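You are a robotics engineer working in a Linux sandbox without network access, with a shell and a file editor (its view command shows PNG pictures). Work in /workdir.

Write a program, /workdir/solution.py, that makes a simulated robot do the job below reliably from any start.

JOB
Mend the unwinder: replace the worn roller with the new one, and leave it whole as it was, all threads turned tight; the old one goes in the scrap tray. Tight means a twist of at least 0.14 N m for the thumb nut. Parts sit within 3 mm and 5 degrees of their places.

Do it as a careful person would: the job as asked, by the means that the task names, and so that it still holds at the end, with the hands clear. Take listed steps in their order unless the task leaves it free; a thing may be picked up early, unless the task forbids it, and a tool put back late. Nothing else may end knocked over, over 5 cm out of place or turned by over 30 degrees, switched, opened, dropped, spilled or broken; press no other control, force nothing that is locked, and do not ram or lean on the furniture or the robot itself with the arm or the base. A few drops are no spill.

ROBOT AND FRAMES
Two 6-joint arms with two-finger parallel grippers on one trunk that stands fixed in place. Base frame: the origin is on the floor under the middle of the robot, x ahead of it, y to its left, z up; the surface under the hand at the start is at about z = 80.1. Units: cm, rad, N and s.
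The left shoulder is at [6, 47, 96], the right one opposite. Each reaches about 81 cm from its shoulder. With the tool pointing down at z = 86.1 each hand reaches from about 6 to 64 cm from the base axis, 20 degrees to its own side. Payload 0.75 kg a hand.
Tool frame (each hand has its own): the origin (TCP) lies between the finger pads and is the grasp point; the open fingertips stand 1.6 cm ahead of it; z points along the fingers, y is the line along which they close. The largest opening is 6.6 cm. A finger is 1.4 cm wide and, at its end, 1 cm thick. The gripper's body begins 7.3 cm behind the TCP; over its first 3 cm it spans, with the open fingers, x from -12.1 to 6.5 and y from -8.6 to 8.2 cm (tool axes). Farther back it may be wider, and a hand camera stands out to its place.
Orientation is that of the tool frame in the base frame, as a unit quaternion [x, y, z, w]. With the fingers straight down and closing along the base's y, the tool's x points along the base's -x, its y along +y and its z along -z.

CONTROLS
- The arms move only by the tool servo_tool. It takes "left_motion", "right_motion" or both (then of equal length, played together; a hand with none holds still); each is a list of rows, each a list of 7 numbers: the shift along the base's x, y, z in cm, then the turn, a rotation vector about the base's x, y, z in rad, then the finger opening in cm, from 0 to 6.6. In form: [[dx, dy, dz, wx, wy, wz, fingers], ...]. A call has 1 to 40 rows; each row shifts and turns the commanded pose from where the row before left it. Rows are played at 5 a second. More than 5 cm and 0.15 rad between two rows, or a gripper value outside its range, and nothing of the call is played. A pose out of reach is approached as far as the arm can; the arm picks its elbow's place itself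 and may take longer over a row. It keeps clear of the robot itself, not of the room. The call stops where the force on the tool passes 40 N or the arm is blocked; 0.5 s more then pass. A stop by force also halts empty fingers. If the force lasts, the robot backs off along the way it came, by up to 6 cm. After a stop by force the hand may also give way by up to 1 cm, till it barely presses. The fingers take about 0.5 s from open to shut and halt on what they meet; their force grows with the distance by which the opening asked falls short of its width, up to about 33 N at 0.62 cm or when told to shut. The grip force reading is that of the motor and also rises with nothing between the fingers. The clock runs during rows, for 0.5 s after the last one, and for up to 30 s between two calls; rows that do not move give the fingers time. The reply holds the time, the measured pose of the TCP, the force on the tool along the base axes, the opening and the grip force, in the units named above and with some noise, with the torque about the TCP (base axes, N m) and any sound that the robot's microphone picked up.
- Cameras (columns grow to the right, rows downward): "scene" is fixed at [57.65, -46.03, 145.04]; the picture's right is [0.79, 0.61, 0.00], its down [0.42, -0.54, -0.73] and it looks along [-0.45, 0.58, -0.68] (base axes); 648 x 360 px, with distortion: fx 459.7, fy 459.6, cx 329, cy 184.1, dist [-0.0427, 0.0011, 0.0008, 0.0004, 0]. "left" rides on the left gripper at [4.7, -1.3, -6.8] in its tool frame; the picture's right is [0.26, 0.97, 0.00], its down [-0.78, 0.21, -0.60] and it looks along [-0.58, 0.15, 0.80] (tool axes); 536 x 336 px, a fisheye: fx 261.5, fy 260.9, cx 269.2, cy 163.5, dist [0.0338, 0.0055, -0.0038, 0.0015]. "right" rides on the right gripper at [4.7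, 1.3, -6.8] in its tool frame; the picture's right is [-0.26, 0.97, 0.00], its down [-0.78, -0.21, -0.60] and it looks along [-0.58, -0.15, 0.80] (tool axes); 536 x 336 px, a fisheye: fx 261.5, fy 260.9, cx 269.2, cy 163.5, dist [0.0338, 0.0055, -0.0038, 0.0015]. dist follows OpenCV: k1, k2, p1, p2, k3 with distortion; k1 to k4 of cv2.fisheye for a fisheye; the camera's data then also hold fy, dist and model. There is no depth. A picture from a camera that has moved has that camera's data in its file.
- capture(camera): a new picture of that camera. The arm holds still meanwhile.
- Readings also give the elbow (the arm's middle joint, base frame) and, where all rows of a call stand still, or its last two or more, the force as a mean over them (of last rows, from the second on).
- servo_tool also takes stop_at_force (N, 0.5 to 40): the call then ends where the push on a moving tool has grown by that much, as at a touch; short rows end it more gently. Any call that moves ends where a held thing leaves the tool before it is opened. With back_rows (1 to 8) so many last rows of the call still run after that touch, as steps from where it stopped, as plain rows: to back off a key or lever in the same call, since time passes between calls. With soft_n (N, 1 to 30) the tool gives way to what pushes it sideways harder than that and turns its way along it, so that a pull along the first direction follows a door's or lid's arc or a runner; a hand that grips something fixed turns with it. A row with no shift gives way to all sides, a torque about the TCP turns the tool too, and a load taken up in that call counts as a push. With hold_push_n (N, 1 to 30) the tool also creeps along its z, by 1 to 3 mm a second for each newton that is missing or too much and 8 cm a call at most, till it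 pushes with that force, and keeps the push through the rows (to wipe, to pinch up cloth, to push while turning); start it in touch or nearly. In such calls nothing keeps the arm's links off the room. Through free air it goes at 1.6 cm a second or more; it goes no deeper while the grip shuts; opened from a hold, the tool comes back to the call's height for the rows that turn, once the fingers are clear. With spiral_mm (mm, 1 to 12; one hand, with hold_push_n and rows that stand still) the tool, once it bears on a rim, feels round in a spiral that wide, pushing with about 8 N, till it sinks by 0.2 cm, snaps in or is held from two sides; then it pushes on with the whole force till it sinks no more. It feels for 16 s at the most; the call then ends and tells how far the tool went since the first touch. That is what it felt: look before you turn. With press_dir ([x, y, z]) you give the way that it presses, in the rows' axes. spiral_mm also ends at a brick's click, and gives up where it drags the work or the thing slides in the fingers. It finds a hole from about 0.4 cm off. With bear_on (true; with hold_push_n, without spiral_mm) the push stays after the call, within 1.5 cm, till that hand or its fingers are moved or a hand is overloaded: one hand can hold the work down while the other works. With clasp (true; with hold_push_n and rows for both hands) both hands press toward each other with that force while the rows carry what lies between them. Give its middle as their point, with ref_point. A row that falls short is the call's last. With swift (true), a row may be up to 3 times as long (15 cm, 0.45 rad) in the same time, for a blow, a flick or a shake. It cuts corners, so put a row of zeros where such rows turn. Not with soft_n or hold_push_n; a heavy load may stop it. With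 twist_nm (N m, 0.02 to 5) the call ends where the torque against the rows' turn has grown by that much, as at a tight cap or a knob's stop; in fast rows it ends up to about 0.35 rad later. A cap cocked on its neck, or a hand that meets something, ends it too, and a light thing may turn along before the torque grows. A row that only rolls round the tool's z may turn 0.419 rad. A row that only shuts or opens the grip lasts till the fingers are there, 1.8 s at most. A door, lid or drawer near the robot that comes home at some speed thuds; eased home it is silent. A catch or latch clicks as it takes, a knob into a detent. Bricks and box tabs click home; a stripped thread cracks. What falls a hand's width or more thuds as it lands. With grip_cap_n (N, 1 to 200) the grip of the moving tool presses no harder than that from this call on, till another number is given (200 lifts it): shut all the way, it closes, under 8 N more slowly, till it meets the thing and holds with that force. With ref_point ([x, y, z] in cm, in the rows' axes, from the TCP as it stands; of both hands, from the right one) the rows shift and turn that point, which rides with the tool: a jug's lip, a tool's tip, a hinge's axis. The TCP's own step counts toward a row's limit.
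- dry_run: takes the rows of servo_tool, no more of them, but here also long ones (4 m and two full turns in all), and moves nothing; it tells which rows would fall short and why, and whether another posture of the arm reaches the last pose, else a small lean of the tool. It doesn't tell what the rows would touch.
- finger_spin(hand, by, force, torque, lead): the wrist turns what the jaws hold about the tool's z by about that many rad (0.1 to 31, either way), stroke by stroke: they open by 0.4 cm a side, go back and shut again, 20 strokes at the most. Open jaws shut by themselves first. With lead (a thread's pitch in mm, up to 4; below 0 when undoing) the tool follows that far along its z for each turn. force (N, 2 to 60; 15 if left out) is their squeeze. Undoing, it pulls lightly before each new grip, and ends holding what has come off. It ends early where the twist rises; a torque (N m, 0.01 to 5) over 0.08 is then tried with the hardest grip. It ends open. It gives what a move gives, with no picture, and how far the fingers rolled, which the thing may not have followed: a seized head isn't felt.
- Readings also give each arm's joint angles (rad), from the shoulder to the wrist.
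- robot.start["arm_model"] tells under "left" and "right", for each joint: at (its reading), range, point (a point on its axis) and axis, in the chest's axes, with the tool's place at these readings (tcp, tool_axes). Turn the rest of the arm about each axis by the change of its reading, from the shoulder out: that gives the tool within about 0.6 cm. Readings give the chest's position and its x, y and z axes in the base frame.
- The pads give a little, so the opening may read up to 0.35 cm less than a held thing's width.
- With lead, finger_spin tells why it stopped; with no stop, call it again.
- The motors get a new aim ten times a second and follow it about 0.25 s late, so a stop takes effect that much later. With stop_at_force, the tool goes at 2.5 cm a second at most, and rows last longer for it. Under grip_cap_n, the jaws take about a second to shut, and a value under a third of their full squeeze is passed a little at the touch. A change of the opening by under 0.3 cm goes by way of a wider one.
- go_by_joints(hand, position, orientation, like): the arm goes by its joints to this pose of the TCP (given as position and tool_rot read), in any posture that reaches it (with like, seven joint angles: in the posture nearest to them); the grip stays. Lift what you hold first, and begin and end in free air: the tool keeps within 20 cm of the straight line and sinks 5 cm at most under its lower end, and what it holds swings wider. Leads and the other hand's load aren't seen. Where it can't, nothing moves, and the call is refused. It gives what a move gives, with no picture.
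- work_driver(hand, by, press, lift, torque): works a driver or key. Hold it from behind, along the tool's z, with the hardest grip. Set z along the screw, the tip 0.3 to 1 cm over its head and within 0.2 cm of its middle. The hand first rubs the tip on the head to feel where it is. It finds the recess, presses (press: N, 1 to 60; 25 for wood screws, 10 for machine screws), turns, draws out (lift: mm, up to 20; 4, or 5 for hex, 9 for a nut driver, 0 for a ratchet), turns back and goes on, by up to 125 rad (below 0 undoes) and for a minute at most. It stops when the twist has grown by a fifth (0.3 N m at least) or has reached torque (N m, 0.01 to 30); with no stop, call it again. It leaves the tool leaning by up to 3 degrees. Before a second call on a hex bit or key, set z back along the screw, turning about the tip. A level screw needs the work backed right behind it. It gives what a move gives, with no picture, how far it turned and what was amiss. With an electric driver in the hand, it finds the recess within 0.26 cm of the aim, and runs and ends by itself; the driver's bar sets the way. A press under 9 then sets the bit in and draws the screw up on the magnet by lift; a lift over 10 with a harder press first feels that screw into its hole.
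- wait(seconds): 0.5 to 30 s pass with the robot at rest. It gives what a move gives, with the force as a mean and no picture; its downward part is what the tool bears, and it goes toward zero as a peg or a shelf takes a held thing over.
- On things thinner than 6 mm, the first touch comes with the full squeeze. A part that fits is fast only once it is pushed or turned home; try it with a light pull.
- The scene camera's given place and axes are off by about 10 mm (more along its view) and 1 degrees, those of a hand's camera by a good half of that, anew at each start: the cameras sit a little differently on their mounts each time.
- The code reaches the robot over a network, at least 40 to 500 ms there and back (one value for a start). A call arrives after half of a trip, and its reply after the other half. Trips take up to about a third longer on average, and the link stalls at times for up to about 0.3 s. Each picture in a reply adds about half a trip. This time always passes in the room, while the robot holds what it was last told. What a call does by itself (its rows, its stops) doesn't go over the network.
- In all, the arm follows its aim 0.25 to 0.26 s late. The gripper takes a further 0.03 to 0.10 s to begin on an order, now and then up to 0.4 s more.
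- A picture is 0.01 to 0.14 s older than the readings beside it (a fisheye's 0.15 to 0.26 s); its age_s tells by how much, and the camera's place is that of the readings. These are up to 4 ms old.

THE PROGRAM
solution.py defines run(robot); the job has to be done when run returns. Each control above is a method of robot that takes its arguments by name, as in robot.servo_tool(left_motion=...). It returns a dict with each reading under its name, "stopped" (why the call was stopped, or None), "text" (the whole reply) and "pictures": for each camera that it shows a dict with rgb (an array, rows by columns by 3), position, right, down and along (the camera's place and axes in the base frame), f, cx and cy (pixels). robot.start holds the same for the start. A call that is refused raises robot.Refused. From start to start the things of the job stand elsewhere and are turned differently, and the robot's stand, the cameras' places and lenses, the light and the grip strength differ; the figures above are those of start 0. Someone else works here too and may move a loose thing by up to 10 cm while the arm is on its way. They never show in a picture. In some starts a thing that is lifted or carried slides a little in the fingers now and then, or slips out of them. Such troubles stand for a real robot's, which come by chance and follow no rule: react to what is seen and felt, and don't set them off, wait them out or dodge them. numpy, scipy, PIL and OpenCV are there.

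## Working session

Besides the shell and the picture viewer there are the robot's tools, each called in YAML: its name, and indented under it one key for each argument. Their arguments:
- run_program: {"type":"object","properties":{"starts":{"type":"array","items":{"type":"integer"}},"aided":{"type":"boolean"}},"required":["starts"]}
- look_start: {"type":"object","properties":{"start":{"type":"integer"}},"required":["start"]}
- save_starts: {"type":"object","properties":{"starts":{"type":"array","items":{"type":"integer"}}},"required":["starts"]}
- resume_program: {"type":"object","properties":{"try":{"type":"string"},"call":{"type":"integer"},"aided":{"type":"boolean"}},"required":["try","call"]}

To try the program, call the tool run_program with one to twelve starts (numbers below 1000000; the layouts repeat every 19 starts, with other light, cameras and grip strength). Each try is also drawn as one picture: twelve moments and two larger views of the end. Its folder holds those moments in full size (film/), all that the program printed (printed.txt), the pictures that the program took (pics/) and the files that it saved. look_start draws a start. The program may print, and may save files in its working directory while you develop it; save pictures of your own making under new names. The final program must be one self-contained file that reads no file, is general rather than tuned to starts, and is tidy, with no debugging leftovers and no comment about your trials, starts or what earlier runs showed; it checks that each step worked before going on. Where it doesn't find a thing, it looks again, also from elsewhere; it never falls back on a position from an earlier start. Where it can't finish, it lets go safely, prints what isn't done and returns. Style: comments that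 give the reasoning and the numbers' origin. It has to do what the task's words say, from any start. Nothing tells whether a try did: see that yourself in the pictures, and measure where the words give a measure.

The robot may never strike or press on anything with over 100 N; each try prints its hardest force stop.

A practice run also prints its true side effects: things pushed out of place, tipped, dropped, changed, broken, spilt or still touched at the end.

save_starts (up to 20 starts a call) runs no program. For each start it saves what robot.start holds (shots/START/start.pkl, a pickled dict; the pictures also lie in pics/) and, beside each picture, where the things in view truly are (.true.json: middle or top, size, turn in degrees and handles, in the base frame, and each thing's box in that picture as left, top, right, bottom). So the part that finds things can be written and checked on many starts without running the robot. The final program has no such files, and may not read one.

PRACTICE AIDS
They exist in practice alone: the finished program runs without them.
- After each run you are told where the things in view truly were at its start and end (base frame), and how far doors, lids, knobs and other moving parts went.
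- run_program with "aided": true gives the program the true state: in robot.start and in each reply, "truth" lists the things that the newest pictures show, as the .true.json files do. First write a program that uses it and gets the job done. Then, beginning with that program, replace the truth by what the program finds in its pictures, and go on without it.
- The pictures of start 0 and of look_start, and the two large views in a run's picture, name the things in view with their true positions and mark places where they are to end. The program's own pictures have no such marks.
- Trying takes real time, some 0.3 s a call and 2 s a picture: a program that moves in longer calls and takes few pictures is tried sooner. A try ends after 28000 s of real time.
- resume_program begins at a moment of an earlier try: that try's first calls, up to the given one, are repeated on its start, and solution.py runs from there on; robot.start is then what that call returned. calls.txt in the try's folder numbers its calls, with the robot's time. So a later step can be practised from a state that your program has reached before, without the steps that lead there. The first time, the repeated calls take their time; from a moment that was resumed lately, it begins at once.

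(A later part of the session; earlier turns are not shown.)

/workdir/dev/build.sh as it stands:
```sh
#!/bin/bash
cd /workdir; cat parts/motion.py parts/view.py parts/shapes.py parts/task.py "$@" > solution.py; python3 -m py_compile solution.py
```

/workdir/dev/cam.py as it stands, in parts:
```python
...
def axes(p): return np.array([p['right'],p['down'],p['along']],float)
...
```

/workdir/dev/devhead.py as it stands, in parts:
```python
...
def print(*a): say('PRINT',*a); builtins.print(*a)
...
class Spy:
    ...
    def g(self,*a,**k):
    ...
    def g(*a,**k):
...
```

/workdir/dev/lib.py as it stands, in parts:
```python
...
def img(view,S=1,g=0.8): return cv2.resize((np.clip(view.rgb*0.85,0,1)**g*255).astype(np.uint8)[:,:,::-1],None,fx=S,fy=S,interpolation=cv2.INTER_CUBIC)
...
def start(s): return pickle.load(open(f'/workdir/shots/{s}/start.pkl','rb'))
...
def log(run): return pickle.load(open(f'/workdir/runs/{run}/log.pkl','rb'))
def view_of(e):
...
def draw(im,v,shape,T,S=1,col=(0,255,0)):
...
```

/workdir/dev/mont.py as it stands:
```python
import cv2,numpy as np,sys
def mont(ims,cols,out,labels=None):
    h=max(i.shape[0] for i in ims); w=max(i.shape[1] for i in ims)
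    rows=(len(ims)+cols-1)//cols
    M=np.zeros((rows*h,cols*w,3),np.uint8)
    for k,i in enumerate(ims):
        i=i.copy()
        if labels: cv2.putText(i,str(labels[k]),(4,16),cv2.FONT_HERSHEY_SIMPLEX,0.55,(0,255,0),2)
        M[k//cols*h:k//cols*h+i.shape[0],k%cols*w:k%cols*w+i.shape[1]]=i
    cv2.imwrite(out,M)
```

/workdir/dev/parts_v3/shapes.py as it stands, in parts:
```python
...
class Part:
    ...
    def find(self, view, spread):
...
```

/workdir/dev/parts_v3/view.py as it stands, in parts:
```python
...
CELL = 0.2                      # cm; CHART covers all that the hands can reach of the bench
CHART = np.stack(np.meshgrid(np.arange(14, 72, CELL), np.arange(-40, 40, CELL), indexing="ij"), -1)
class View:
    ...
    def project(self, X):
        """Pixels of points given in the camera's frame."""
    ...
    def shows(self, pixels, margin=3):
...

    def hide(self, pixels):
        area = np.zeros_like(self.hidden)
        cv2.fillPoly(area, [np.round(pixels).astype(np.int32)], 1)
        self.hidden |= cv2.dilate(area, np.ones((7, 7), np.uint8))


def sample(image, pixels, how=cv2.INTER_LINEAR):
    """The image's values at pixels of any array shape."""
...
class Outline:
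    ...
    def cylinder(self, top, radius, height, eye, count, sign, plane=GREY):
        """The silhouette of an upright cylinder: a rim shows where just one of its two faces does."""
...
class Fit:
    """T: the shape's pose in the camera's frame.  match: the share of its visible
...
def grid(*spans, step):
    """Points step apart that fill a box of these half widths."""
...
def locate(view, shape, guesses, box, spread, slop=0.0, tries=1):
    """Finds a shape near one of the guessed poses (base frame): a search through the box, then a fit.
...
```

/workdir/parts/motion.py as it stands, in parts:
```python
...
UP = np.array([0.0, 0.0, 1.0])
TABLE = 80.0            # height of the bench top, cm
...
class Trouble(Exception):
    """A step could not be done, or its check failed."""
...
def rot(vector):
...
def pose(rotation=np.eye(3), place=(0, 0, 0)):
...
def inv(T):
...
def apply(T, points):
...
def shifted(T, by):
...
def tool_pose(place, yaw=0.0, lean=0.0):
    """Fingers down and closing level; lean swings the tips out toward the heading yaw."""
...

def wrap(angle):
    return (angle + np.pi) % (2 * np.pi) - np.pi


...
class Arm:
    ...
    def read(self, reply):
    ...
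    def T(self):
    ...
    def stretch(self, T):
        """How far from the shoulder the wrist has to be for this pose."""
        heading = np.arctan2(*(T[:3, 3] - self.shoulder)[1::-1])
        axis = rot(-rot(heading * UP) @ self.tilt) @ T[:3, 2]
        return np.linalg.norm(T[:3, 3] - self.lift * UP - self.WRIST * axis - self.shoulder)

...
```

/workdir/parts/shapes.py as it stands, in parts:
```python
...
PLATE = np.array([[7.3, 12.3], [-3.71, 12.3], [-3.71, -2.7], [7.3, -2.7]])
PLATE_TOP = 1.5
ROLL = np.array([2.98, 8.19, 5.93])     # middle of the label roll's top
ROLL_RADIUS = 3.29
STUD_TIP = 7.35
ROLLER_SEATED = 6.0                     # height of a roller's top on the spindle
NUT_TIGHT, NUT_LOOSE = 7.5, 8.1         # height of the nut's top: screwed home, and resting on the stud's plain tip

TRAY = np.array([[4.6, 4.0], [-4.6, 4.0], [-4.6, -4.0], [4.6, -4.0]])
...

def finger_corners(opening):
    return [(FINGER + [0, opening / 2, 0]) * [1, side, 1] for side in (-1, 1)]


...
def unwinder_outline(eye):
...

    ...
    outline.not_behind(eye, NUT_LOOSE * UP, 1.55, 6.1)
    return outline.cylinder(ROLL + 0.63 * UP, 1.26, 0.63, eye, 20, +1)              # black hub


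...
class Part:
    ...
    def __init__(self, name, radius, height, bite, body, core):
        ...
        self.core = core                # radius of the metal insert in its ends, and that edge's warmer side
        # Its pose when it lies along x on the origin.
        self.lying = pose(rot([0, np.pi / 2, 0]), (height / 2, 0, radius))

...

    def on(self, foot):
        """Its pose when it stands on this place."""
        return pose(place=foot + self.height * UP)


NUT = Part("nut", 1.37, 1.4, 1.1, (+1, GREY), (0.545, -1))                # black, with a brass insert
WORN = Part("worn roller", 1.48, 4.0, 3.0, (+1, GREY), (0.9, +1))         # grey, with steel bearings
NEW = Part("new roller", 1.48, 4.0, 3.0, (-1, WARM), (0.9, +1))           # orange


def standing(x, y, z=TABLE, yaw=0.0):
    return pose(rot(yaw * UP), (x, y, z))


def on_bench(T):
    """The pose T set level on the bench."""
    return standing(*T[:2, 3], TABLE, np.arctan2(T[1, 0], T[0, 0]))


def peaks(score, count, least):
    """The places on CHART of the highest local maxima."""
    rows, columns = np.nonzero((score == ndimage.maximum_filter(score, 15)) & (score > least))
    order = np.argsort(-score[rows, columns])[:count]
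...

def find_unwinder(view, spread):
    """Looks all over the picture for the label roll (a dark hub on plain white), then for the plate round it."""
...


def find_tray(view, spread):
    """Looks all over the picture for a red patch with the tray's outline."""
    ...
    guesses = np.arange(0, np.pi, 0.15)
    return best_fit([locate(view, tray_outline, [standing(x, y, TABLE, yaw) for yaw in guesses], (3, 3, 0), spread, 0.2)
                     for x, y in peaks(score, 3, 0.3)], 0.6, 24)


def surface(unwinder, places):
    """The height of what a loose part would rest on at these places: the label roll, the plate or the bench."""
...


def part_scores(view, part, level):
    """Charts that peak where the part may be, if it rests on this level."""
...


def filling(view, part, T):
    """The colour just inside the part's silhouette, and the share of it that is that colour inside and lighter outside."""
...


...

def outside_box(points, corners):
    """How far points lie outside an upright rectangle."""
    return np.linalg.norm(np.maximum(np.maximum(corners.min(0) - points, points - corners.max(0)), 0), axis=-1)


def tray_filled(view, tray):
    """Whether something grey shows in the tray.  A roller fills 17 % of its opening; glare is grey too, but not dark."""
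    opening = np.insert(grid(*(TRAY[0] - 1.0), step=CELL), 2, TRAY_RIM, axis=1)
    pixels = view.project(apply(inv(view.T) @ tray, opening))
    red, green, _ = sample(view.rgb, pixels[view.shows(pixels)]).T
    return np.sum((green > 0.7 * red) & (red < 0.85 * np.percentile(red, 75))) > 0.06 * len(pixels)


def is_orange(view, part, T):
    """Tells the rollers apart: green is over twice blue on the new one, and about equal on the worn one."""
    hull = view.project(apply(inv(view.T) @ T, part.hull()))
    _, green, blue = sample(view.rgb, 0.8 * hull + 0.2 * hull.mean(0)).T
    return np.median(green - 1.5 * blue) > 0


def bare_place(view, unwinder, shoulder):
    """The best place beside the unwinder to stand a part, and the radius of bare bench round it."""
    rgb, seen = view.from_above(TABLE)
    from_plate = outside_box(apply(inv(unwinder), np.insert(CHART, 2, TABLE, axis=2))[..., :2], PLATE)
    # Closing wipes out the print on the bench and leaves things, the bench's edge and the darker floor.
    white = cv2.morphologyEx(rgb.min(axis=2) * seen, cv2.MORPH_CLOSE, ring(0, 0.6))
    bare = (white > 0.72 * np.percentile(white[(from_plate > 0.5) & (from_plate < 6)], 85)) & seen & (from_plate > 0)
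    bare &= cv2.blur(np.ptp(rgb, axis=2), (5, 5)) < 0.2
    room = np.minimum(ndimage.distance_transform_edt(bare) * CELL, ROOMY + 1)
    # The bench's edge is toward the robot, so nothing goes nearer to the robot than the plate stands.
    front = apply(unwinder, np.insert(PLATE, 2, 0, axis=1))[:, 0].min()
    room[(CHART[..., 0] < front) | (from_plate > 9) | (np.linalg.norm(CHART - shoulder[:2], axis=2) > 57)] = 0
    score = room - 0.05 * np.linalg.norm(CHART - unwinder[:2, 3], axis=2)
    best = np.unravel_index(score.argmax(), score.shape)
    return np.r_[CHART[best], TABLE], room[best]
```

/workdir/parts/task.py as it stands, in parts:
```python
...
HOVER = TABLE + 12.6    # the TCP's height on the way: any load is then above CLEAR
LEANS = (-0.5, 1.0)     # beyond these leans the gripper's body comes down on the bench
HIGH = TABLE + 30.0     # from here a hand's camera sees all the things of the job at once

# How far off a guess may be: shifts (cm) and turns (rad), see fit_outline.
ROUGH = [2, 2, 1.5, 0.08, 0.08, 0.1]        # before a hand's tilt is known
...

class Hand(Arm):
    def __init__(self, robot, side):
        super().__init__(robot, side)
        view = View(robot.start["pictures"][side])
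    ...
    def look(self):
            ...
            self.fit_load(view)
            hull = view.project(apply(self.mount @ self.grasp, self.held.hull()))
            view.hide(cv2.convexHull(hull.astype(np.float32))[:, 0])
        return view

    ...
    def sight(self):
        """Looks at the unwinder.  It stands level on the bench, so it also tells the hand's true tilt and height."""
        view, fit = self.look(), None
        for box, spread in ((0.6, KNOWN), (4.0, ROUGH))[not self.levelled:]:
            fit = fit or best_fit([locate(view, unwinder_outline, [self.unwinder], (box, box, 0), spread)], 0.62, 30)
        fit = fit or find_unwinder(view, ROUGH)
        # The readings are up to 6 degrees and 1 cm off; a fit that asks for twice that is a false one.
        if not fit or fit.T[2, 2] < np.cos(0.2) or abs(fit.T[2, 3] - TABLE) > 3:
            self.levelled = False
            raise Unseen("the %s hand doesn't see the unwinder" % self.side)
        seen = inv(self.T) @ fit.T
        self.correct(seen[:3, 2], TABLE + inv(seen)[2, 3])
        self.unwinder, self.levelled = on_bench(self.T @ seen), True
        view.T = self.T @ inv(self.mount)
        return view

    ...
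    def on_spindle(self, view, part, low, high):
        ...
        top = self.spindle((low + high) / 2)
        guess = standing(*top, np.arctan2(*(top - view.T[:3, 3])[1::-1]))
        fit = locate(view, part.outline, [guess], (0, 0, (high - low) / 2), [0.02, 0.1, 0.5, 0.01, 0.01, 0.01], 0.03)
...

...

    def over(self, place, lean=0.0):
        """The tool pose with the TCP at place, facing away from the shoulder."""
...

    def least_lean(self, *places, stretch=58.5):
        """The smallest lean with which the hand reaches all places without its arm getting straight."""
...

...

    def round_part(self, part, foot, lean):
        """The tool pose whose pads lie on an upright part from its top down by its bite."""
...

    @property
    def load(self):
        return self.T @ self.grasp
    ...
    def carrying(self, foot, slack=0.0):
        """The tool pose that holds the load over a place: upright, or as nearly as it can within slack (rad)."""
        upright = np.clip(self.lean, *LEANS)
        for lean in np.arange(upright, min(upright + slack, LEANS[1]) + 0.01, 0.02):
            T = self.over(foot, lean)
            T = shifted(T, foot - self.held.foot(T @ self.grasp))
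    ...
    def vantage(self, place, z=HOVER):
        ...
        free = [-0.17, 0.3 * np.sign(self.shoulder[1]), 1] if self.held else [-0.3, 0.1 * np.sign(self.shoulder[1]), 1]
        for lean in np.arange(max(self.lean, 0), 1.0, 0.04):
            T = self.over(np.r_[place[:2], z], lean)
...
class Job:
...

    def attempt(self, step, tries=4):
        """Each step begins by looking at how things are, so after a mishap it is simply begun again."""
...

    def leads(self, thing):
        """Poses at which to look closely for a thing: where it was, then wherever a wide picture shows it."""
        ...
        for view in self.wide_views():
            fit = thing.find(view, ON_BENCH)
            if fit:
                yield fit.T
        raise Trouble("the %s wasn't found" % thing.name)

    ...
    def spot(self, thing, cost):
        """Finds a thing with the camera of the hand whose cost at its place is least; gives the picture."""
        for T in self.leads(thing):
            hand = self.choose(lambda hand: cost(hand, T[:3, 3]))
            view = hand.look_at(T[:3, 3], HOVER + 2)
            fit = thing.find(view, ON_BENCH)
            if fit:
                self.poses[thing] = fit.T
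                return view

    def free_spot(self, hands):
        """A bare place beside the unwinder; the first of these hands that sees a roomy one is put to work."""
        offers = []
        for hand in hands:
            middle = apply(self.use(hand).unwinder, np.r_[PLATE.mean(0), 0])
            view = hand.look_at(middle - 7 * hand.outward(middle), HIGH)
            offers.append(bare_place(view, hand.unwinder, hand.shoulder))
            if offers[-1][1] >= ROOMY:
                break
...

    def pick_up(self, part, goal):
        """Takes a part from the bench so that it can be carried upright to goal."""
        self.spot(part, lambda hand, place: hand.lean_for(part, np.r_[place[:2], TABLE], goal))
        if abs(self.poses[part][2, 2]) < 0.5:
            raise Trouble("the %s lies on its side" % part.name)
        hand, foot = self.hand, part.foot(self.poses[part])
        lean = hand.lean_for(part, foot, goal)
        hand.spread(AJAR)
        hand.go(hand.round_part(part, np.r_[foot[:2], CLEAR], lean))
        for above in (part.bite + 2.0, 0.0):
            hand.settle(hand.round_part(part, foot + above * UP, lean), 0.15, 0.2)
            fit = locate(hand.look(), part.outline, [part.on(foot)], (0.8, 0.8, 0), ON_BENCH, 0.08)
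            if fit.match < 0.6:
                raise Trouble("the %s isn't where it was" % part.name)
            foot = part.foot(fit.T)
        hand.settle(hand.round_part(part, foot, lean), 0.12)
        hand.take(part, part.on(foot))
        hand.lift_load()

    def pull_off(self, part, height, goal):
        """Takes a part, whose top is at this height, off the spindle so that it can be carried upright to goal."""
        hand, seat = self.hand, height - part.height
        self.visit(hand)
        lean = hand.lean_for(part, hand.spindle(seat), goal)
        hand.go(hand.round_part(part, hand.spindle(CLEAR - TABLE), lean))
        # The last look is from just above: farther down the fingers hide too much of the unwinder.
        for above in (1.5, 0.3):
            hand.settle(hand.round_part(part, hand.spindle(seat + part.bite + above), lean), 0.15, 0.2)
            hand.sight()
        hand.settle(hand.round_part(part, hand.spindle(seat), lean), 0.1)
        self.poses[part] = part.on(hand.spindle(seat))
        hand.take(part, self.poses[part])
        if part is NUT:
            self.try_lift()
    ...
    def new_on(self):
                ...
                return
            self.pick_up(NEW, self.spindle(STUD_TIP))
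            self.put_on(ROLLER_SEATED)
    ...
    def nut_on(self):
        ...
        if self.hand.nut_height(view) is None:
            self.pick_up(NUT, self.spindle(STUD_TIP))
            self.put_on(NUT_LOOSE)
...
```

```bash
cd /workdir; python3 - <<'E'
p='parts/shapes.py'; s=open(p).read()
s=s.replace('''ROLL_RADIUS = 3.29
''','''ROLL_RADIUS = 3.29
HUB = ROLL + 0.63 * UP                  # top of the black hub in it
TAIL = np.array([6.4, 4.0, 3.0])        # the labels' loose end
''').replace("outline.cylinder(ROLL + 0.63 * UP, 1.26, 0.63, eye, 20, +1)              # black hub","outline.cylinder(HUB, 1.26, HUB[2] - ROLL[2], eye, 20, +1)")
s=s.replace('''    def on(self, foot):
        """Its pose when it stands on this place."""
        return pose(place=foot + self.height * UP)
''','''    def on(self, foot):
        """Its pose when it stands on this place."""
        return pose(place=foot + self.height * UP)

    def near(self, view, T, box):
        """Its fit near the pose T, in which it stands or lies."""
        if is_upright(T):
            return locate(view, self.outline, [self.on(self.foot(T))], box, ON_BENCH, 0.1)
        return self.lying_near(view, self.foot(T), heading(T[:3, 2]) + np.array([-0.15, 0, 0.15]), box)

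    def lying_near(self, view, foot, yaws, box):
        fit = locate(view, self.lying_outline, [standing(*foot, yaw) for yaw in yaws], box, ON_BENCH, 0.1, tries=2)
        return Fit(fit.T @ self.lying, fit.match, fit.count)

    def in_picture(self, view, T):
        """The pixels of its rims at the pose T."""
        return view.project(apply(inv(view.T) @ T, self.hull()))
''')
s=s.replace('''def on_bench(T):
    """The pose T set level on the bench."""
    return standing(*T[:2, 3], TABLE, np.arctan2(T[1, 0], T[0, 0]))
''','''def on_bench(T):
    """The pose T set level on the bench."""
    return standing(*T[:2, 3], TABLE, heading(T[:3, 0]))


def is_upright(T):
    return T[2, 2] > 0.7
''')
s=s.replace("def find_unwinder(view, spread):","def find_unwinder(view, spread=ON_BENCH):").replace("def find_tray(view, spread):","def find_tray(view):").replace("(3, 3, 0), spread, 0.2)","(3, 3, 0), ON_BENCH, 0.2)")
a=s.index('def surface'); b=s.index('def part_scores')
s=s[:a]+'''def outside_box(points, corners):
    """How far points lie outside an upright rectangle."""
    return np.linalg.norm(np.maximum(np.maximum(corners.min(0) - points, points - corners.max(0)), 0), axis=-1)


def from_above(unwinder, places):
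    """Places in the unwinder's frame, without their height."""
    return (places[..., :2] - unwinder[:2, 3]) @ unwinder[:2, :2]


def surface(unwinder, places):
    """The height at these places of the stud, the hub, the label roll, the plate or the bench."""
    xy = from_above(unwinder, places)
    spindle, roll = np.linalg.norm(xy, axis=-1), np.linalg.norm(xy - ROLL[:2], axis=-1)
    return TABLE + np.select([spindle < 1.5, roll < 2, roll < ROLL_RADIUS, outside_box(xy, PLATE) == 0],
                             [STUD_TIP, HUB[2], ROLL[2], PLATE_TOP], 0.0)


'''.replace('from_above(unwinder','in_plan(unwinder')+s[b:]
a=s.index('def filling')
s=s[:a]+'''def is_orange(view, part, T):
    """Tells the rollers apart: green is over twice blue on the new one, and about equal on the worn one."""
    rims = part.in_picture(view, T)
    _, green, blue = sample(view.rgb, 0.8 * rims + 0.2 * rims.mean(0)).T
    return np.median(green - 1.5 * blue) > 0


def passes_for(view, part, fit, unwinder):
    """Whether a fit shows the part and not just something of its outline."""
    if part is NEW:
        return fit.match > 0.7 and is_orange(view, part, fit.T)
    seen = inv(view.T) @ fit.T
    at, out = part.silhouette(inv(seen)[:3, 3], +1).pixels(view, seen)
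    scale = view.scale(fit.T[:3, 3])
    inside = sample(view.rgb, at - 0.35 * scale * out)
    outside = sample(view.rgb, at + np.array([0.25, 0.5, 0.75])[:, None, None] * scale * out)
    colour = np.median(inside, axis=0)
    if np.ptp(colour) > 0.25 or not (colour.mean() < 0.55 if part is NUT else 0.3 < colour.mean() < 0.85):
        return False
    if is_upright(fit.T) and fit.match > 0.75:      # nothing else has the insert as well
        return True
    # Else it has to be plain inside and lighter outside, which print isn't, and not be a piece of the unwinder.
    free = np.mean((np.abs(inside - colour).max(1) < 0.15) & ((outside - colour).max((0, 2)) > 0.2) & view.shows(at))
    decoys = view.project(apply(inv(view.T) @ unwinder, [HUB, TAIL]))
    least_match, least_free = (0.73, 0.8) if part is NUT else (0.55, 0.5)      # the worn roller's grooves mar both
    return (fit.match > least_match and free > least_free and np.linalg.norm(in_plan(unwinder, fit.T[:3, 3])) < 24
            and np.linalg.norm(decoys - at.mean(0), axis=1).min() > 2.0 * scale)


def find_part(view, part, unwinder):
    """Looks all over the picture for a part that stands or lies on the bench or on the unwinder."""
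    fits = []
    for level, count in ((TABLE, 4), (TABLE + PLATE_TOP, 2), (TABLE + ROLL[2], 1)):
        there = surface(unwinder, CHART) == level
        for x, y in np.concatenate([peaks(score * there, count, 0) for score in part_scores(view, part, level)]):
            fits += [part.near(view, part.on(np.r_[x, y, level]), (1.4, 1.4, 0)),
                     part.lying_near(view, (x, y, level), np.arange(0, np.pi, 0.26), (1.0, 1.0, 0))]
    fits = [fit for fit in fits if passes_for(view, part, fit, unwinder)]
    return best_fit([fit for fit in fits if is_upright(fit.T)], 0.75, 30) or best_fit(fits, 0, 30)


Thing = namedtuple("Thing", "name find")
UNWINDER, SCRAP_TRAY = Thing("unwinder", find_unwinder), Thing("scrap tray", find_tray)


def tray_filled(view, tray):
    """Whether something grey shows in the tray.  A roller fills 17 % of its opening; glare is grey too, but not dark."""
    opening = np.insert(grid(*(TRAY[0] - 1.0), step=CELL), 2, TRAY_RIM, axis=1)
    pixels = view.project(apply(inv(view.T) @ tray, opening))
    red, green, _ = sample(view.rgb, pixels[view.shows(pixels)]).T
    return np.sum((green > 0.7 * red) & (red < 0.85 * np.percentile(red, 75))) > 0.06 * len(pixels)


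def bare_bench(view, middle):
    """Where on CHART the picture shows the bare bench top, and where it shows anything; its white is taken round middle."""
    rgb, seen = view.from_above(TABLE)
    # Closing wipes out the print on the bench and leaves things, the bench's edge and the darker floor.
    white = cv2.morphologyEx(rgb.min(axis=2) * seen, cv2.MORPH_CLOSE, ring(0, 0.6))
    bench = np.percentile(white[np.linalg.norm(CHART - middle[:2], axis=2) < 13], 90)
    return (white > 0.72 * bench) & (cv2.blur(np.ptp(rgb, axis=2), (5, 5)) < 0.2) & seen, seen


def bare_place(view, unwinder, shoulder):
    """The best place beside the unwinder to stand a part, and the radius of bare bench round it."""
    from_plate = outside_box(in_plan(unwinder, CHART), PLATE)
    bare = bare_bench(view, apply(unwinder, np.r_[PLATE.mean(0), 0]))[0] & (from_plate > 0)
    room = np.minimum(ndimage.distance_transform_edt(bare) * CELL, ROOMY + 1)
    # The bench's edge is toward the robot, so nothing goes nearer to the robot than the plate stands.
    front = apply(unwinder, np.insert(PLATE, 2, 0, axis=1))[:, 0].min()
    room[(CHART[..., 0] < front) | (from_plate > 9) | (np.linalg.norm(CHART - shoulder[:2], axis=2) > 57)] = 0
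    score = room - 0.05 * np.linalg.norm(CHART - unwinder[:2, 3], axis=2)
    best = np.unravel_index(score.argmax(), score.shape)
    return np.r_[CHART[best], TABLE], room[best]


def room_beside(view, part, T, unwinder):
    """A chart of the distance to whatever else stands higher than the part's foot."""
    foot = part.foot(T)
    taken = surface(unwinder, CHART) > foot[2] + 0.7
    if foot[2] < TABLE + 0.7:
        view.hide(part.in_picture(view, T))
        bare, seen = bare_bench(view, foot)
        taken |= ndimage.binary_erosion(seen, ring(0, 0.8)) & ~bare
    return ndimage.distance_transform_edt(~taken) * CELL
'''
open(p,'w').write(s)

p='parts/view.py'; s=open(p).read()
s=s.replace('''    def hide(self, pixels):
        area = np.zeros_like(self.hidden)
        cv2.fillPoly(area, [np.round(pixels).astype(np.int32)], 1)
''','''    def hide(self, pixels):
        """Masks the polygon with these corners."""
        area = np.zeros_like(self.hidden)
        cv2.fillPoly(area, [np.round(pixels).astype(np.int32)], 1)
''')
open(p,'w').write(s)
p='parts/shapes.py'; s=open(p).read()
s=s.replace('''        """The pixels of its rims at the pose T."""
        return view.project(apply(inv(view.T) @ T, self.hull()))
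''','''        """The corners of its silhouette at the pose T, in pixels."""
        return cv2.convexHull(view.project(apply(inv(view.T) @ T, self.hull())).astype(np.float32))[:, 0]
''').replace('''    rims = part.in_picture(view, T)
    _, green, blue = sample(view.rgb, 0.8 * rims + 0.2 * rims.mean(0)).T''','''    corners = part.in_picture(view, T)
    _, green, blue = sample(view.rgb, 0.8 * corners + 0.2 * corners.mean(0)).T''')
open(p,'w').write(s)

p='parts/motion.py'; s=open(p).read()
s=s.replace('''def wrap(angle):''','''def heading(v):
    return np.arctan2(v[1], v[0])


def wrap(angle):''').replace('''        heading = np.arctan2(*(T[:3, 3] - self.shoulder)[1::-1])
        axis = rot(-rot(heading * UP) @ self.tilt) @ T[:3, 2]''','''        axis = rot(-rot(heading(T[:3, 3] - self.shoulder) * UP) @ self.tilt) @ T[:3, 2]''')
open(p,'w').write(s)
E
grep -n "tilt" parts/motion.py; python3 - <<'E'
exec(open('/workdir/dev/lib.py').read())
class Rb: pass
r=Rb(); r.start=start(0)
for s in ('left','right'):
    h=Hand(r,s); print(h.q[0]*h.axes[0], heading(h.T[:3,3]-h.shoulder))
E
```

```text
90:    self.T is the tool's pose with the tilt and height that the pictures showed.
109:        self.tilt = np.zeros(3)         # true attitude from read attitude, in axes that turn with the waist
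142:        return stepped(T, np.r_[0, 0, self.lift, rot(q[0] * self.axes[0]) @ self.tilt]), jacobian
147:        self.tilt = rot(-self.q[0] * self.axes[0]) @ np.cross(T[:3, :3] @ vertical, UP)
164:        axis = rot(-rot(heading(T[:3, 3] - self.shoulder) * UP) @ self.tilt) @ T[:3, 2]Traceback (most recent call last):
  File "<stdin>", line 1, in <module>
  File "<string>", line 7, in <module>
  File "/workdir/parts/shapes.py", line 162, in <module>
    def find_unwinder(view, spread=ON_BENCH):
                                   ^^^^^^^^
NameError: name 'ON_BENCH' is not defined
```

```bash
cd /workdir; python3 - <<'E'
p='parts/task.py'; s=open(p).read()
def rep(a,b,n=1):
    global s
    assert s.count(a)>=1,a
    assert n==0 or s.count(a)==n,(a,s.count(a))
    s=s.replace(a,b)
def between(a,b,new):
    global s
    i=s.index(a); j=s.index(b,i); s=s[:i]+new+s[j:]
i=s.index('# How far off a guess may be'); j=s.index('\n\nclass Hand'); spreads=s[i:j]; s=s[:i].rstrip('\n')+'\n'+s[j:]
rep('''LEANS = (-0.5, 1.0)     # beyond these leans the gripper's body comes down on the bench
''','''LEANS = (-0.5, 0.9)     # beyond these leans the gripper's body comes down on the bench
STEEP = 0.4             # at more lean than this a load over the spindle hides too much of the unwinder
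''')
rep('''HIGH = TABLE + 30.0     # from here a hand's camera sees all the things of the job at once
''','''HIGH = TABLE + 30.0     # from here a hand's camera sees all the things of the job at once
BODY = np.insert(grid(9.3, 8.4, step=1.0) + [-2.8, -0.2], 2, -7.3, axis=1)      # the front of the gripper's body
''')
rep('''            hull = view.project(apply(self.mount @ self.grasp, self.held.hull()))
            view.hide(cv2.convexHull(hull.astype(np.float32))[:, 0])
''','''            view.hide(self.held.in_picture(view, self.load))
''')
between('''        view, fit = self.look(), None
''','''        # The readings are up to 6''','''        view, fit = self.look(), None
        searches = [lambda: best_fit([locate(view, unwinder_outline, [self.unwinder], (0.6, 0.6, 0), KNOWN)], 0.6, 20),
                    lambda: best_fit([locate(view, unwinder_outline, [self.unwinder], (4, 4, 0), ROUGH)], 0.6, 45),
                    lambda: find_unwinder(view, ROUGH)]
        # A true fit matches 0.65 in flat light, but so may a skewed one: a wider search has to do clearly better.
        for search in searches[not self.levelled:]:
            found = search()
            if found and (not fit or found.match > fit.match + 0.1):
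                fit = found
            if fit and fit.match > 0.8:
                break
''')
rep("standing(*top, np.arctan2(*(top - view.T[:3, 3])[1::-1]))","standing(*top, heading(top - view.T[:3, 3]))")
between('''    def over(self, place, lean=0.0):''','''    def least_lean''','''    def over(self, place, lean=0.0, swing=0.0):
        """The tool pose with the TCP at place, facing away from the shoulder or swung from there."""
        return tool_pose(place, heading(self.outward(place)) + swing, lean)

''')
between('''    def round_part(''','''    @property
    def load''','''    def round_part(self, part, T, lean, swing=0.0):
        """The tool pose whose pads lie on the part at pose T, from its top down by its bite.

        One that lies on its side is taken facing along its axis, and as low as the nut."""
        foot, gauge = part.foot(T), part
        if not is_upright(T):
            gauge, swing = NUT, heading(T[:3, 2]) - heading(self.outward(foot))
        pads = self.over(foot + (gauge.height - gauge.bite / 2) * UP, lean, swing)
        return pads @ pose(place=(0, 0, gauge.bite / 2 - TIPS))

    def stance(self, part, T, goal, room):
        """How to take a part: as plainly as leaves room for the fingers and the gripper's body.

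        Gives the part's pose (one that lies may be taken from either end), the lean and the swing."""
        if is_upright(T):
            ways = [(T, swing) for swing in np.arange(-1.5, 1.51, 0.15)]
            least = self.lean_for(part, goal)
        else:
            ways = [(T, 0.0), (T @ pose(rot([np.pi, 0, 0]), -part.height * UP), 0.0)]
            least = 0.0 if part is WORN else -0.3       # leaning back leaves enough lean to stand it up
        offers = []
        for T, swing in ways:
            for lean in np.arange(least, 1.0, 0.02):
                tool = self.round_part(part, T, lean, swing)
                if self.stretch(tool) < 58.5 and self.stretch(shifted(tool, (CLEAR - part.foot(T)[2]) * UP)) < 59.4:
                    fingers = apply(tool, [[0, side * (AJAR / 2 + 0.6), 1.0] for side in (-1, 1)])
                    beside = sample(room, (fingers[:, 1::-1] - CHART[0, 0, ::-1]) / CELL).min()
                    body = apply(tool, BODY)
                    below = np.min(body[:, 2] - surface(self.unwinder, body))
                    turn = abs(wrap(heading(-tool[:3, 0]) - heading(self.outward(tool[:3, 3]))))
                    cost = lean + 0.15 * turn + max(1.1 - beside, 0) + 0.3 * max(1.0 - below, 0)
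                    offers.append((cost, (T, lean, swing)))
                    break
        if not offers:
            raise Trouble("the %s is out of reach" % part.name)
        return min(offers, key=lambda offer: offer[0])[1]

''')
rep('''        upright = np.clip(self.lean, *LEANS)
        for lean in np.arange(upright, min(upright + slack, LEANS[1]) + 0.01, 0.02):
''','''        # A load that was taken lying is held so steeply that it will fall upright, or else as it lay.
        leans = (max(self.lean, LEANS[0]), self.lean - self.held.rights, self.lean - np.pi / 2)
        least = next((lean for lean in leans if lean < LEANS[1]), LEANS[1])
        for lean in np.arange(least, min(least + slack, LEANS[1]) + 0.01, 0.02):
''')
rep("for lean in np.arange(max(self.lean, 0), 1.0, 0.04):","for lean in np.arange(np.clip(self.lean, 0, STEEP), 1.0, 0.04):")
rep("def attempt(self, step, tries=4):","def attempt(self, step, tries=6):")
rep('''            fit = thing.find(view, ON_BENCH)
            if fit:
                yield fit.T
''','''            fit = self.find(thing, view)
            if fit:
                yield fit.T
''')
rep('''    def leads(self, thing):''','''    def find(self, thing, view):
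        return find_part(view, thing, self.poses[UNWINDER]) if isinstance(thing, Part) else thing.find(view)

    def leads(self, thing):''')
between('''        for T in self.leads(thing):
            hand = self.choose''','''    def free_spot''','''        for T in self.leads(thing):
            for _ in range(3):      # till it is in the middle of the picture
                view = self.choose(lambda hand: cost(hand, T[:3, 3])).look_at(T[:3, 3], HOVER + 2)
                fit = self.find(thing, view)
                if not fit:
                    break
                off, T = np.linalg.norm((fit.T - T)[:2, 3]), fit.T
                if off < 5:
                    self.poses[thing] = T
                    return view

''')
rep('''            offers.append(bare_place(view, hand.unwinder, hand.shoulder))
''','''            # At a steep lean the gripper's body is low too.
            boxes = [(self.poses[thing], corners) for thing, corners in ((UNWINDER, PLATE), (SCRAP_TRAY, TRAY))
                     if thing in self.poses and hand.lean > STEEP]
            offers.append(bare_place(view, hand.unwinder, hand.shoulder, boxes))
''')
between('''    def pick_up(self, part, goal):''','''    def pull_off''','''    def pick_up(self, part, goal):
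        """Takes a loose part; if it stands, then so that it can be carried upright to goal."""
        view = self.spot(part, lambda hand, place: hand.lean_for(part, np.r_[place[:2], TABLE], goal))
        hand, T = self.hand, self.poses[part]
        T, lean, swing = hand.stance(part, T, goal, room_beside(view, part, T, hand.unwinder))
        hand.spread(AJAR)
        hand.go(hand.round_part(part, shifted(T, (CLEAR - part.foot(T)[2]) * UP), lean, swing))
        for above in (part.bite + 2.0, 0.0):
            hand.settle(hand.round_part(part, shifted(T, above * UP), lean, swing), 0.15, 0.2)
            fit = part.near(hand.look(), T, (0.8, 0.8, 0))
            if fit.match < 0.5:
                raise Trouble("the %s isn't where it was" % part.name)
            T = fit.T
        hand.settle(hand.round_part(part, T, lean, swing), 0.12)
        hand.take(part, T)
        hand.lift_load()

    def fetch(self, part):
        """Takes a part for the spindle.  One that lies, or stands far off, is first stood beside the unwinder."""
        for _ in range(3):
            self.clear_hand()
            self.pick_up(part, self.spindle(STUD_TIP))
            if self.hand.lean < STEEP:
                return
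        if self.hand.lean > LEANS[1]:
            raise Trouble("the %s can't be stood up" % part.name)

''')
rep("hand.round_part(part, hand.spindle(CLEAR - TABLE), lean)","hand.round_part(part, part.on(hand.spindle(CLEAR - TABLE)), lean)")
rep("hand.round_part(part, hand.spindle(seat + part.bite + above), lean)","hand.round_part(part, part.on(hand.spindle(seat + part.bite + above)), lean)")
rep('''        hand.settle(hand.round_part(part, hand.spindle(seat), lean), 0.1)
        self.poses[part] = part.on(hand.spindle(seat))
''','''        self.poses[part] = part.on(hand.spindle(seat))
        hand.settle(hand.round_part(part, self.poses[part], lean), 0.1)
''')
rep("self.pick_up(NEW, self.spindle(STUD_TIP))","self.fetch(NEW)")
rep("self.pick_up(NUT, self.spindle(STUD_TIP))","self.fetch(NUT)")
open(p,'w').write(s)

p='parts/shapes.py'; s=open(p).read()
rep('''

def finger_corners''','\n'+spreads+'''

def finger_corners''')
rep('''        # Its pose when it lies along x on the origin.
''','''        self.rights = 0.66 * np.arctan2(radius, height / 2)     # let go at this tilt, it safely falls upright
        # Its pose when it lies along x on the origin.
''')
rep('''def bare_place(view, unwinder, shoulder):
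    """The best place beside the unwinder to stand a part, and the radius of bare bench round it."""''','''def bare_place(view, unwinder, shoulder, boxes):
    """The best place beside the unwinder to stand a part, and the radius of bare bench round it.

    The gripper's body, 10 cm toward the shoulder, keeps off the boxes (pose and corners)."""''')
rep('''    room[(CHART[..., 0] < front) | (from_plate > 9) | (np.linalg.norm(CHART - shoulder[:2], axis=2) > 57)] = 0
''','''    reach = np.linalg.norm(CHART - shoulder[:2], axis=2)
    room[(CHART[..., 0] < front) | (from_plate > 9) | (reach > 57)] = 0
    for T, corners in boxes:
        room[outside_box(in_plan(T, CHART + 10 * (shoulder[:2] - CHART) / reach[..., None]), corners) < 5] = 0
''')
rep('''def in_plan(unwinder, places):
    """Places in the unwinder's frame, without their height."""
    return (places[..., :2] - unwinder[:2, 3]) @ unwinder[:2, :2]''','''def in_plan(T, places):
    """Places in the frame of something that stands at the pose T, without their height."""
    return (places[..., :2] - T[:2, 3]) @ T[:2, :2]''')
open(p,'w').write(s)
E
cat > dev/t12.py <<'E'
import sys
exec(open('/workdir/dev/lib.py').read())
class Rb: pass
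r=Rb(); r.start=start(0); H={s:Hand(r,s) for s in ('left','right')}
import collections
for run in sys.argv[1:]:
    L=log(run); unw=None; out=[]
    for i,e in enumerate(L):
        if e['side']!='scene':
            unw=e['unw']
            if e['held'] or not 94<e['T'][2,3]<95.5 or e['opening']<6: continue
        if unw is None or i<10: continue
        v=view_of(e)
        for part,name in ((NUT,'thumb nut'),(WORN,'worn roller'),(NEW,'new roller')):
            t=e['truth'].get(name)
            if not t: continue
            c=np.array(t['centre'])
            off=np.linalg.norm(c[:2]-unw[:2,3])<1.2 and c[2]>83.9 or abs(c[2]-82.4)<.05
            px=v.project(apply(inv(v.T),c)); vis=v.shows(px[None],30)[0] and c[2]>80 and not off
            if e['side']!='scene' and abs(px[0]-268)>110 and not off: vis=False
            if not vis and (i%3 or e['side']=='scene'): continue
            f=find_part(v,part,unw); tag=f"{i}{e['side'][0]}:{name[:3]}"
            if not f:
                if vis: out.append(f"{tag} MISS(t{t['tilt']} z{c[2]})")
                continue
            d=np.linalg.norm((part.foot(f.T)-c)[:2])
            if d>(5 if e['side']=='scene' else 2.2) or is_upright(f.T)!=(t['tilt']<45): out.append(f"{tag} FALSE{'(vis)' if vis else '(off)' if off else ''} d{d:.0f} up{int(is_upright(f.T))} m{f.match:.2f}"); continue
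            if e['side']!='scene' and vis:
                h=H[e['side']]; h.unwinder=unw
                try:
                    T,lean,sw=h.stance(part,f.T,apply(unw,STUD_TIP*UP),room_beside(v,part,f.T,unw))
                    if abs(sw)>.01 or not is_upright(T): out.append(f"{tag} l{lean:.2f} sw{sw:.2f} at{in_plan(unw,c).round(0)}")
                    else: out.append('.')
                except Trouble: out.append('x')
    print(run,*out,flush=True)
E
export OMP_NUM_THREADS=1; (python3 dev/t12.py $(cd runs; ls -d 022_*) > /tmp/a.log 2>&1 &  python3 dev/t12.py $(cd runs; ls -d 021_*) > /tmp/b.log 2>&1; wait); cat /tmp/a.log /tmp/b.log
```

```text
022_start87 . 29s:wor MISS(t0 z82.0) 31l:wor FALSE(vis) d8 up0 m0.62 31l:new l0.00 sw0.75 at[-6. -9.] 33r:wor MISS(t0 z82.0) 34s:wor MISS(t0 z82.0) 35r:thu l0.74 sw-0.45 at[ 0. 18.] 35r:wor MISS(t0 z82.0) 35r:new l0.00 sw-0.60 at[-6. -8.] 37s:wor MISS(t0 z82.0) . 41r:wor MISS(t0 z82.0) .
022_start88 . . 24l:wor FALSE(off) d7 up0 m0.72 x . 43l:new l0.18 sw0.15 at[11.  4.]
022_start89 21l:thu l0.00 sw-0.75 at[-2.  5.] 21l:wor FALSE(off) d8 up0 m0.63 . 24r:wor FALSE(off) d7 up0 m0.69 . . . . .
022_start90
022_start91 22l:new l0.92 sw-0.60 at[  0. -14.] 44s:wor MISS(t90 z81.5) 46l:thu l0.30 sw0.30 at[-3. -8.] 46l:wor MISS(t90 z81.5) 46l:new MISS(t0 z82.0) 48r:thu l0.00 sw0.90 at[-5. -7.] 48r:wor MISS(t90 z81.5) 48r:new l0.00 sw1.05 at[ -1. -13.] 49s:wor MISS(t90 z81.5) 50r:thu l0.00 sw0.90 at[-5. -7.] 50r:wor MISS(t90 z81.5) 50r:new l0.00 sw1.05 at[ -1. -13.] 54s:wor MISS(t90 z81.5) 56l:thu l0.30 sw0.30 at[-3. -8.] x 56l:new l0.58 sw0.60 at[ -1. -11.] 58r:thu l0.00 sw1.05 at[-5. -7.] 58r:wor MISS(t90 z81.5) .
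022_start92 21s:thu MISS(t90 z81.4) 23l:thu l-0.30 sw0.00 at[-1. 16.] 24s:thu MISS(t90 z81.4) 30s:thu MISS(t90 z81.4) 44s:thu MISS(t90 z81.4) . 49s:thu MISS(t90 z81.4)
022_start93 . . 46r:new l0.12 sw0.60 at[-2. -7.] . 54r:new l0.12 sw0.75 at[-2. -7.]
022_start94 . . . .
022_start95 19s:thu MISS(t90 z81.4) 22l:thu MISS(t90 z81.4) 24r:thu MISS(t90 z81.4) 24r:new l0.40 sw-0.15 at[13. 10.] 25s:thu MISS(t90 z81.4) 26r:thu MISS(t90 z81.4) 26r:new l0.48 sw-0.60 at[13. 10.] 31s:thu MISS(t90 z81.4) 33l:thu MISS(t90 z81.4) 33l:wor FALSE(off) d7 up0 m0.65 35r:thu MISS(t90 z81.4) 35r:new l0.44 sw0.45 at[13. 10.] 37r:thu MISS(t90 z81.4) 37r:new l0.48 sw-0.60 at[13. 10.] 45s:thu MISS(t90 z81.4) . 48s:thu MISS(t90 z81.4) . .
022_start96 23l:thu l0.16 sw-0.45 at[-1. 14.] 25r:thu l0.48 sw0.60 at[-1. 16.] 34l:wor MISS(t0 z83.6) 34l:new l0.34 sw-0.15 at[-5. -7.] 36r:wor MISS(t0 z83.6) 38r:wor MISS(t0 z83.6) 38r:new l0.00 sw0.15 at[-5. -5.] 42s:wor MISS(t0 z83.6) 42s:new MISS(t0 z83.6) 44l:wor MISS(t0 z83.6) 44l:new l0.22 sw-0.45 at[-1. -2.] 46r:wor FALSE(vis) d7 up0 m0.65 .
021_start64 . 46r:thu l0.30 sw-0.30 at[ 1. 17.]
021_start65 . 42l:thu MISS(t0 z80.7) 44l:thu MISS(t0 z80.7)
021_start75 34l:new l0.36 sw-0.15 at[ -1. -12.] .
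021_start76 22r:new l0.44 sw-0.45 at[13. 10.] . 30r:new l0.44 sw-0.45 at[13. 10.] . .
021_start77 24r:thu FALSE d2 up1 m1.00 35r:new l0.00 sw0.15 at[-5. -5.] . .
021_start78 . .
021_start79 . .
021_start80 34l:new l0.00 sw-0.45 at[-5. -7.] .
021_start81 . .
021_start82 21s:new MISS(t0 z82.0) 33s:new MISS(t0 z82.0) 35r:new l0.00 sw0.15 at[ -2. -14.] .
021_start83 35r:new l0.00 sw-1.20 at[-0. -8.] 44r:thu l0.30 sw-0.30 at[ 0. 17.] 47r:thu MISS(t0 z80.7) .
021_start86 34r:new l0.00 sw0.45 at[ -3. -11.] .
```

```bash
cd /workdir; cat > dev/t13.py <<'E'
import sys
exec(open('/workdir/dev/lib.py').read())
P={'thu':(NUT,'thumb nut'),'wor':(WORN,'worn roller'),'new':(NEW,'new roller')}
ims=[]
for a in sys.argv[1:]:
    run,i,p=a.split(':'); run=glob.glob(f'/workdir/runs/{run[:3]}_start{run[4:]}')[0].split('/')[-1]; L=log(run); i=int(i); e=L[i]; v=view_of(e); part,name=P[p]
    unw=[x['unw'] for x in L[:i+1] if 'unw' in x][-1]; t=e['truth'][name]; c=np.array(t['centre']); lev=float(surface(unw,c))
    S=3 if e['side']!='scene' else 6; im=img(v,S)
    f=part.near(v,part.on(np.r_[c[:2],lev]),(2.5,2.5,0)) if t['tilt']<45 else part.lying_near(v,(*c[:2],lev),np.arange(0,np.pi,.26),(2,2,0))
    draw(im,v,part.outline,f.T,S); g=find_part(v,part,unw)
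    if g: draw(im,v,part.outline,g.T,S,(0,0,255))
    pk=[np.round(np.min(np.linalg.norm(peaks(s*(surface(unw,CHART)==lev),4,0)-part.foot(f.T)[:2],axis=1),initial=99),1) for s in part_scores(v,part,lev)]
    print(a,round(f.match,2),f.count,'passes',passes_for(v,part,f,unw),'peak dist',pk)
    q=(v.project(apply(inv(v.T)@f.T,-part.height/2*UP))*S).astype(int); ims.append(cv2.copyMakeBorder(im,180,180,180,180,0)[q[1]:q[1]+360,q[0]:q[0]+360])
while len(ims)%4: ims.append(ims[0]*0)
cv2.imwrite('view/a.png',np.vstack([np.hstack(ims[i:i+4]) for i in range(0,len(ims),4)]))
E
python3 dev/t13.py 021_65:42:thu 021_65:44:thu 021_83:47:thu 021_82:21:new 022_87:31:wor 022_87:33:wor 022_87:35:wor 022_87:34:wor 022_91:48:wor 022_96:36:wor 022_95:24:thu 022_95:22:thu
```

```text
021_65:42:thu 1.0 66 passes False peak dist [np.float64(27.7), np.float64(0.1)]
021_65:44:thu 1.0 66 passes False peak dist [np.float64(1.0), np.float64(0.0)]
021_83:47:thu 1.0 25 passes True peak dist [np.float64(11.3), np.float64(0.8)]
021_82:21:new 0.67 78 passes False peak dist [np.float64(0.8)]
022_87:31:wor 0.4 78 passes False peak dist [np.float64(10.9), np.float64(2.4)]
022_87:33:wor 0.38 78 passes False peak dist [np.float64(13.0), np.float64(6.7)]
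022_87:35:wor 0.64 39 passes False peak dist [np.float64(23.7), np.float64(2.2)]
022_87:34:wor 0.55 78 passes False peak dist [np.float64(1.2), np.float64(2.4)]
022_91:48:wor 0.72 54 passes False peak dist [np.float64(4.6), np.float64(1.8)]
022_96:36:wor 0.41 78 passes False peak dist [np.float64(1.1), np.float64(2.1)]
022_95:24:thu 0.73 66 passes False peak dist [np.float64(12.5), np.float64(20.4)]
022_95:22:thu 0.76 42 passes False peak dist [np.float64(12.1), np.float64(20.3)]
```

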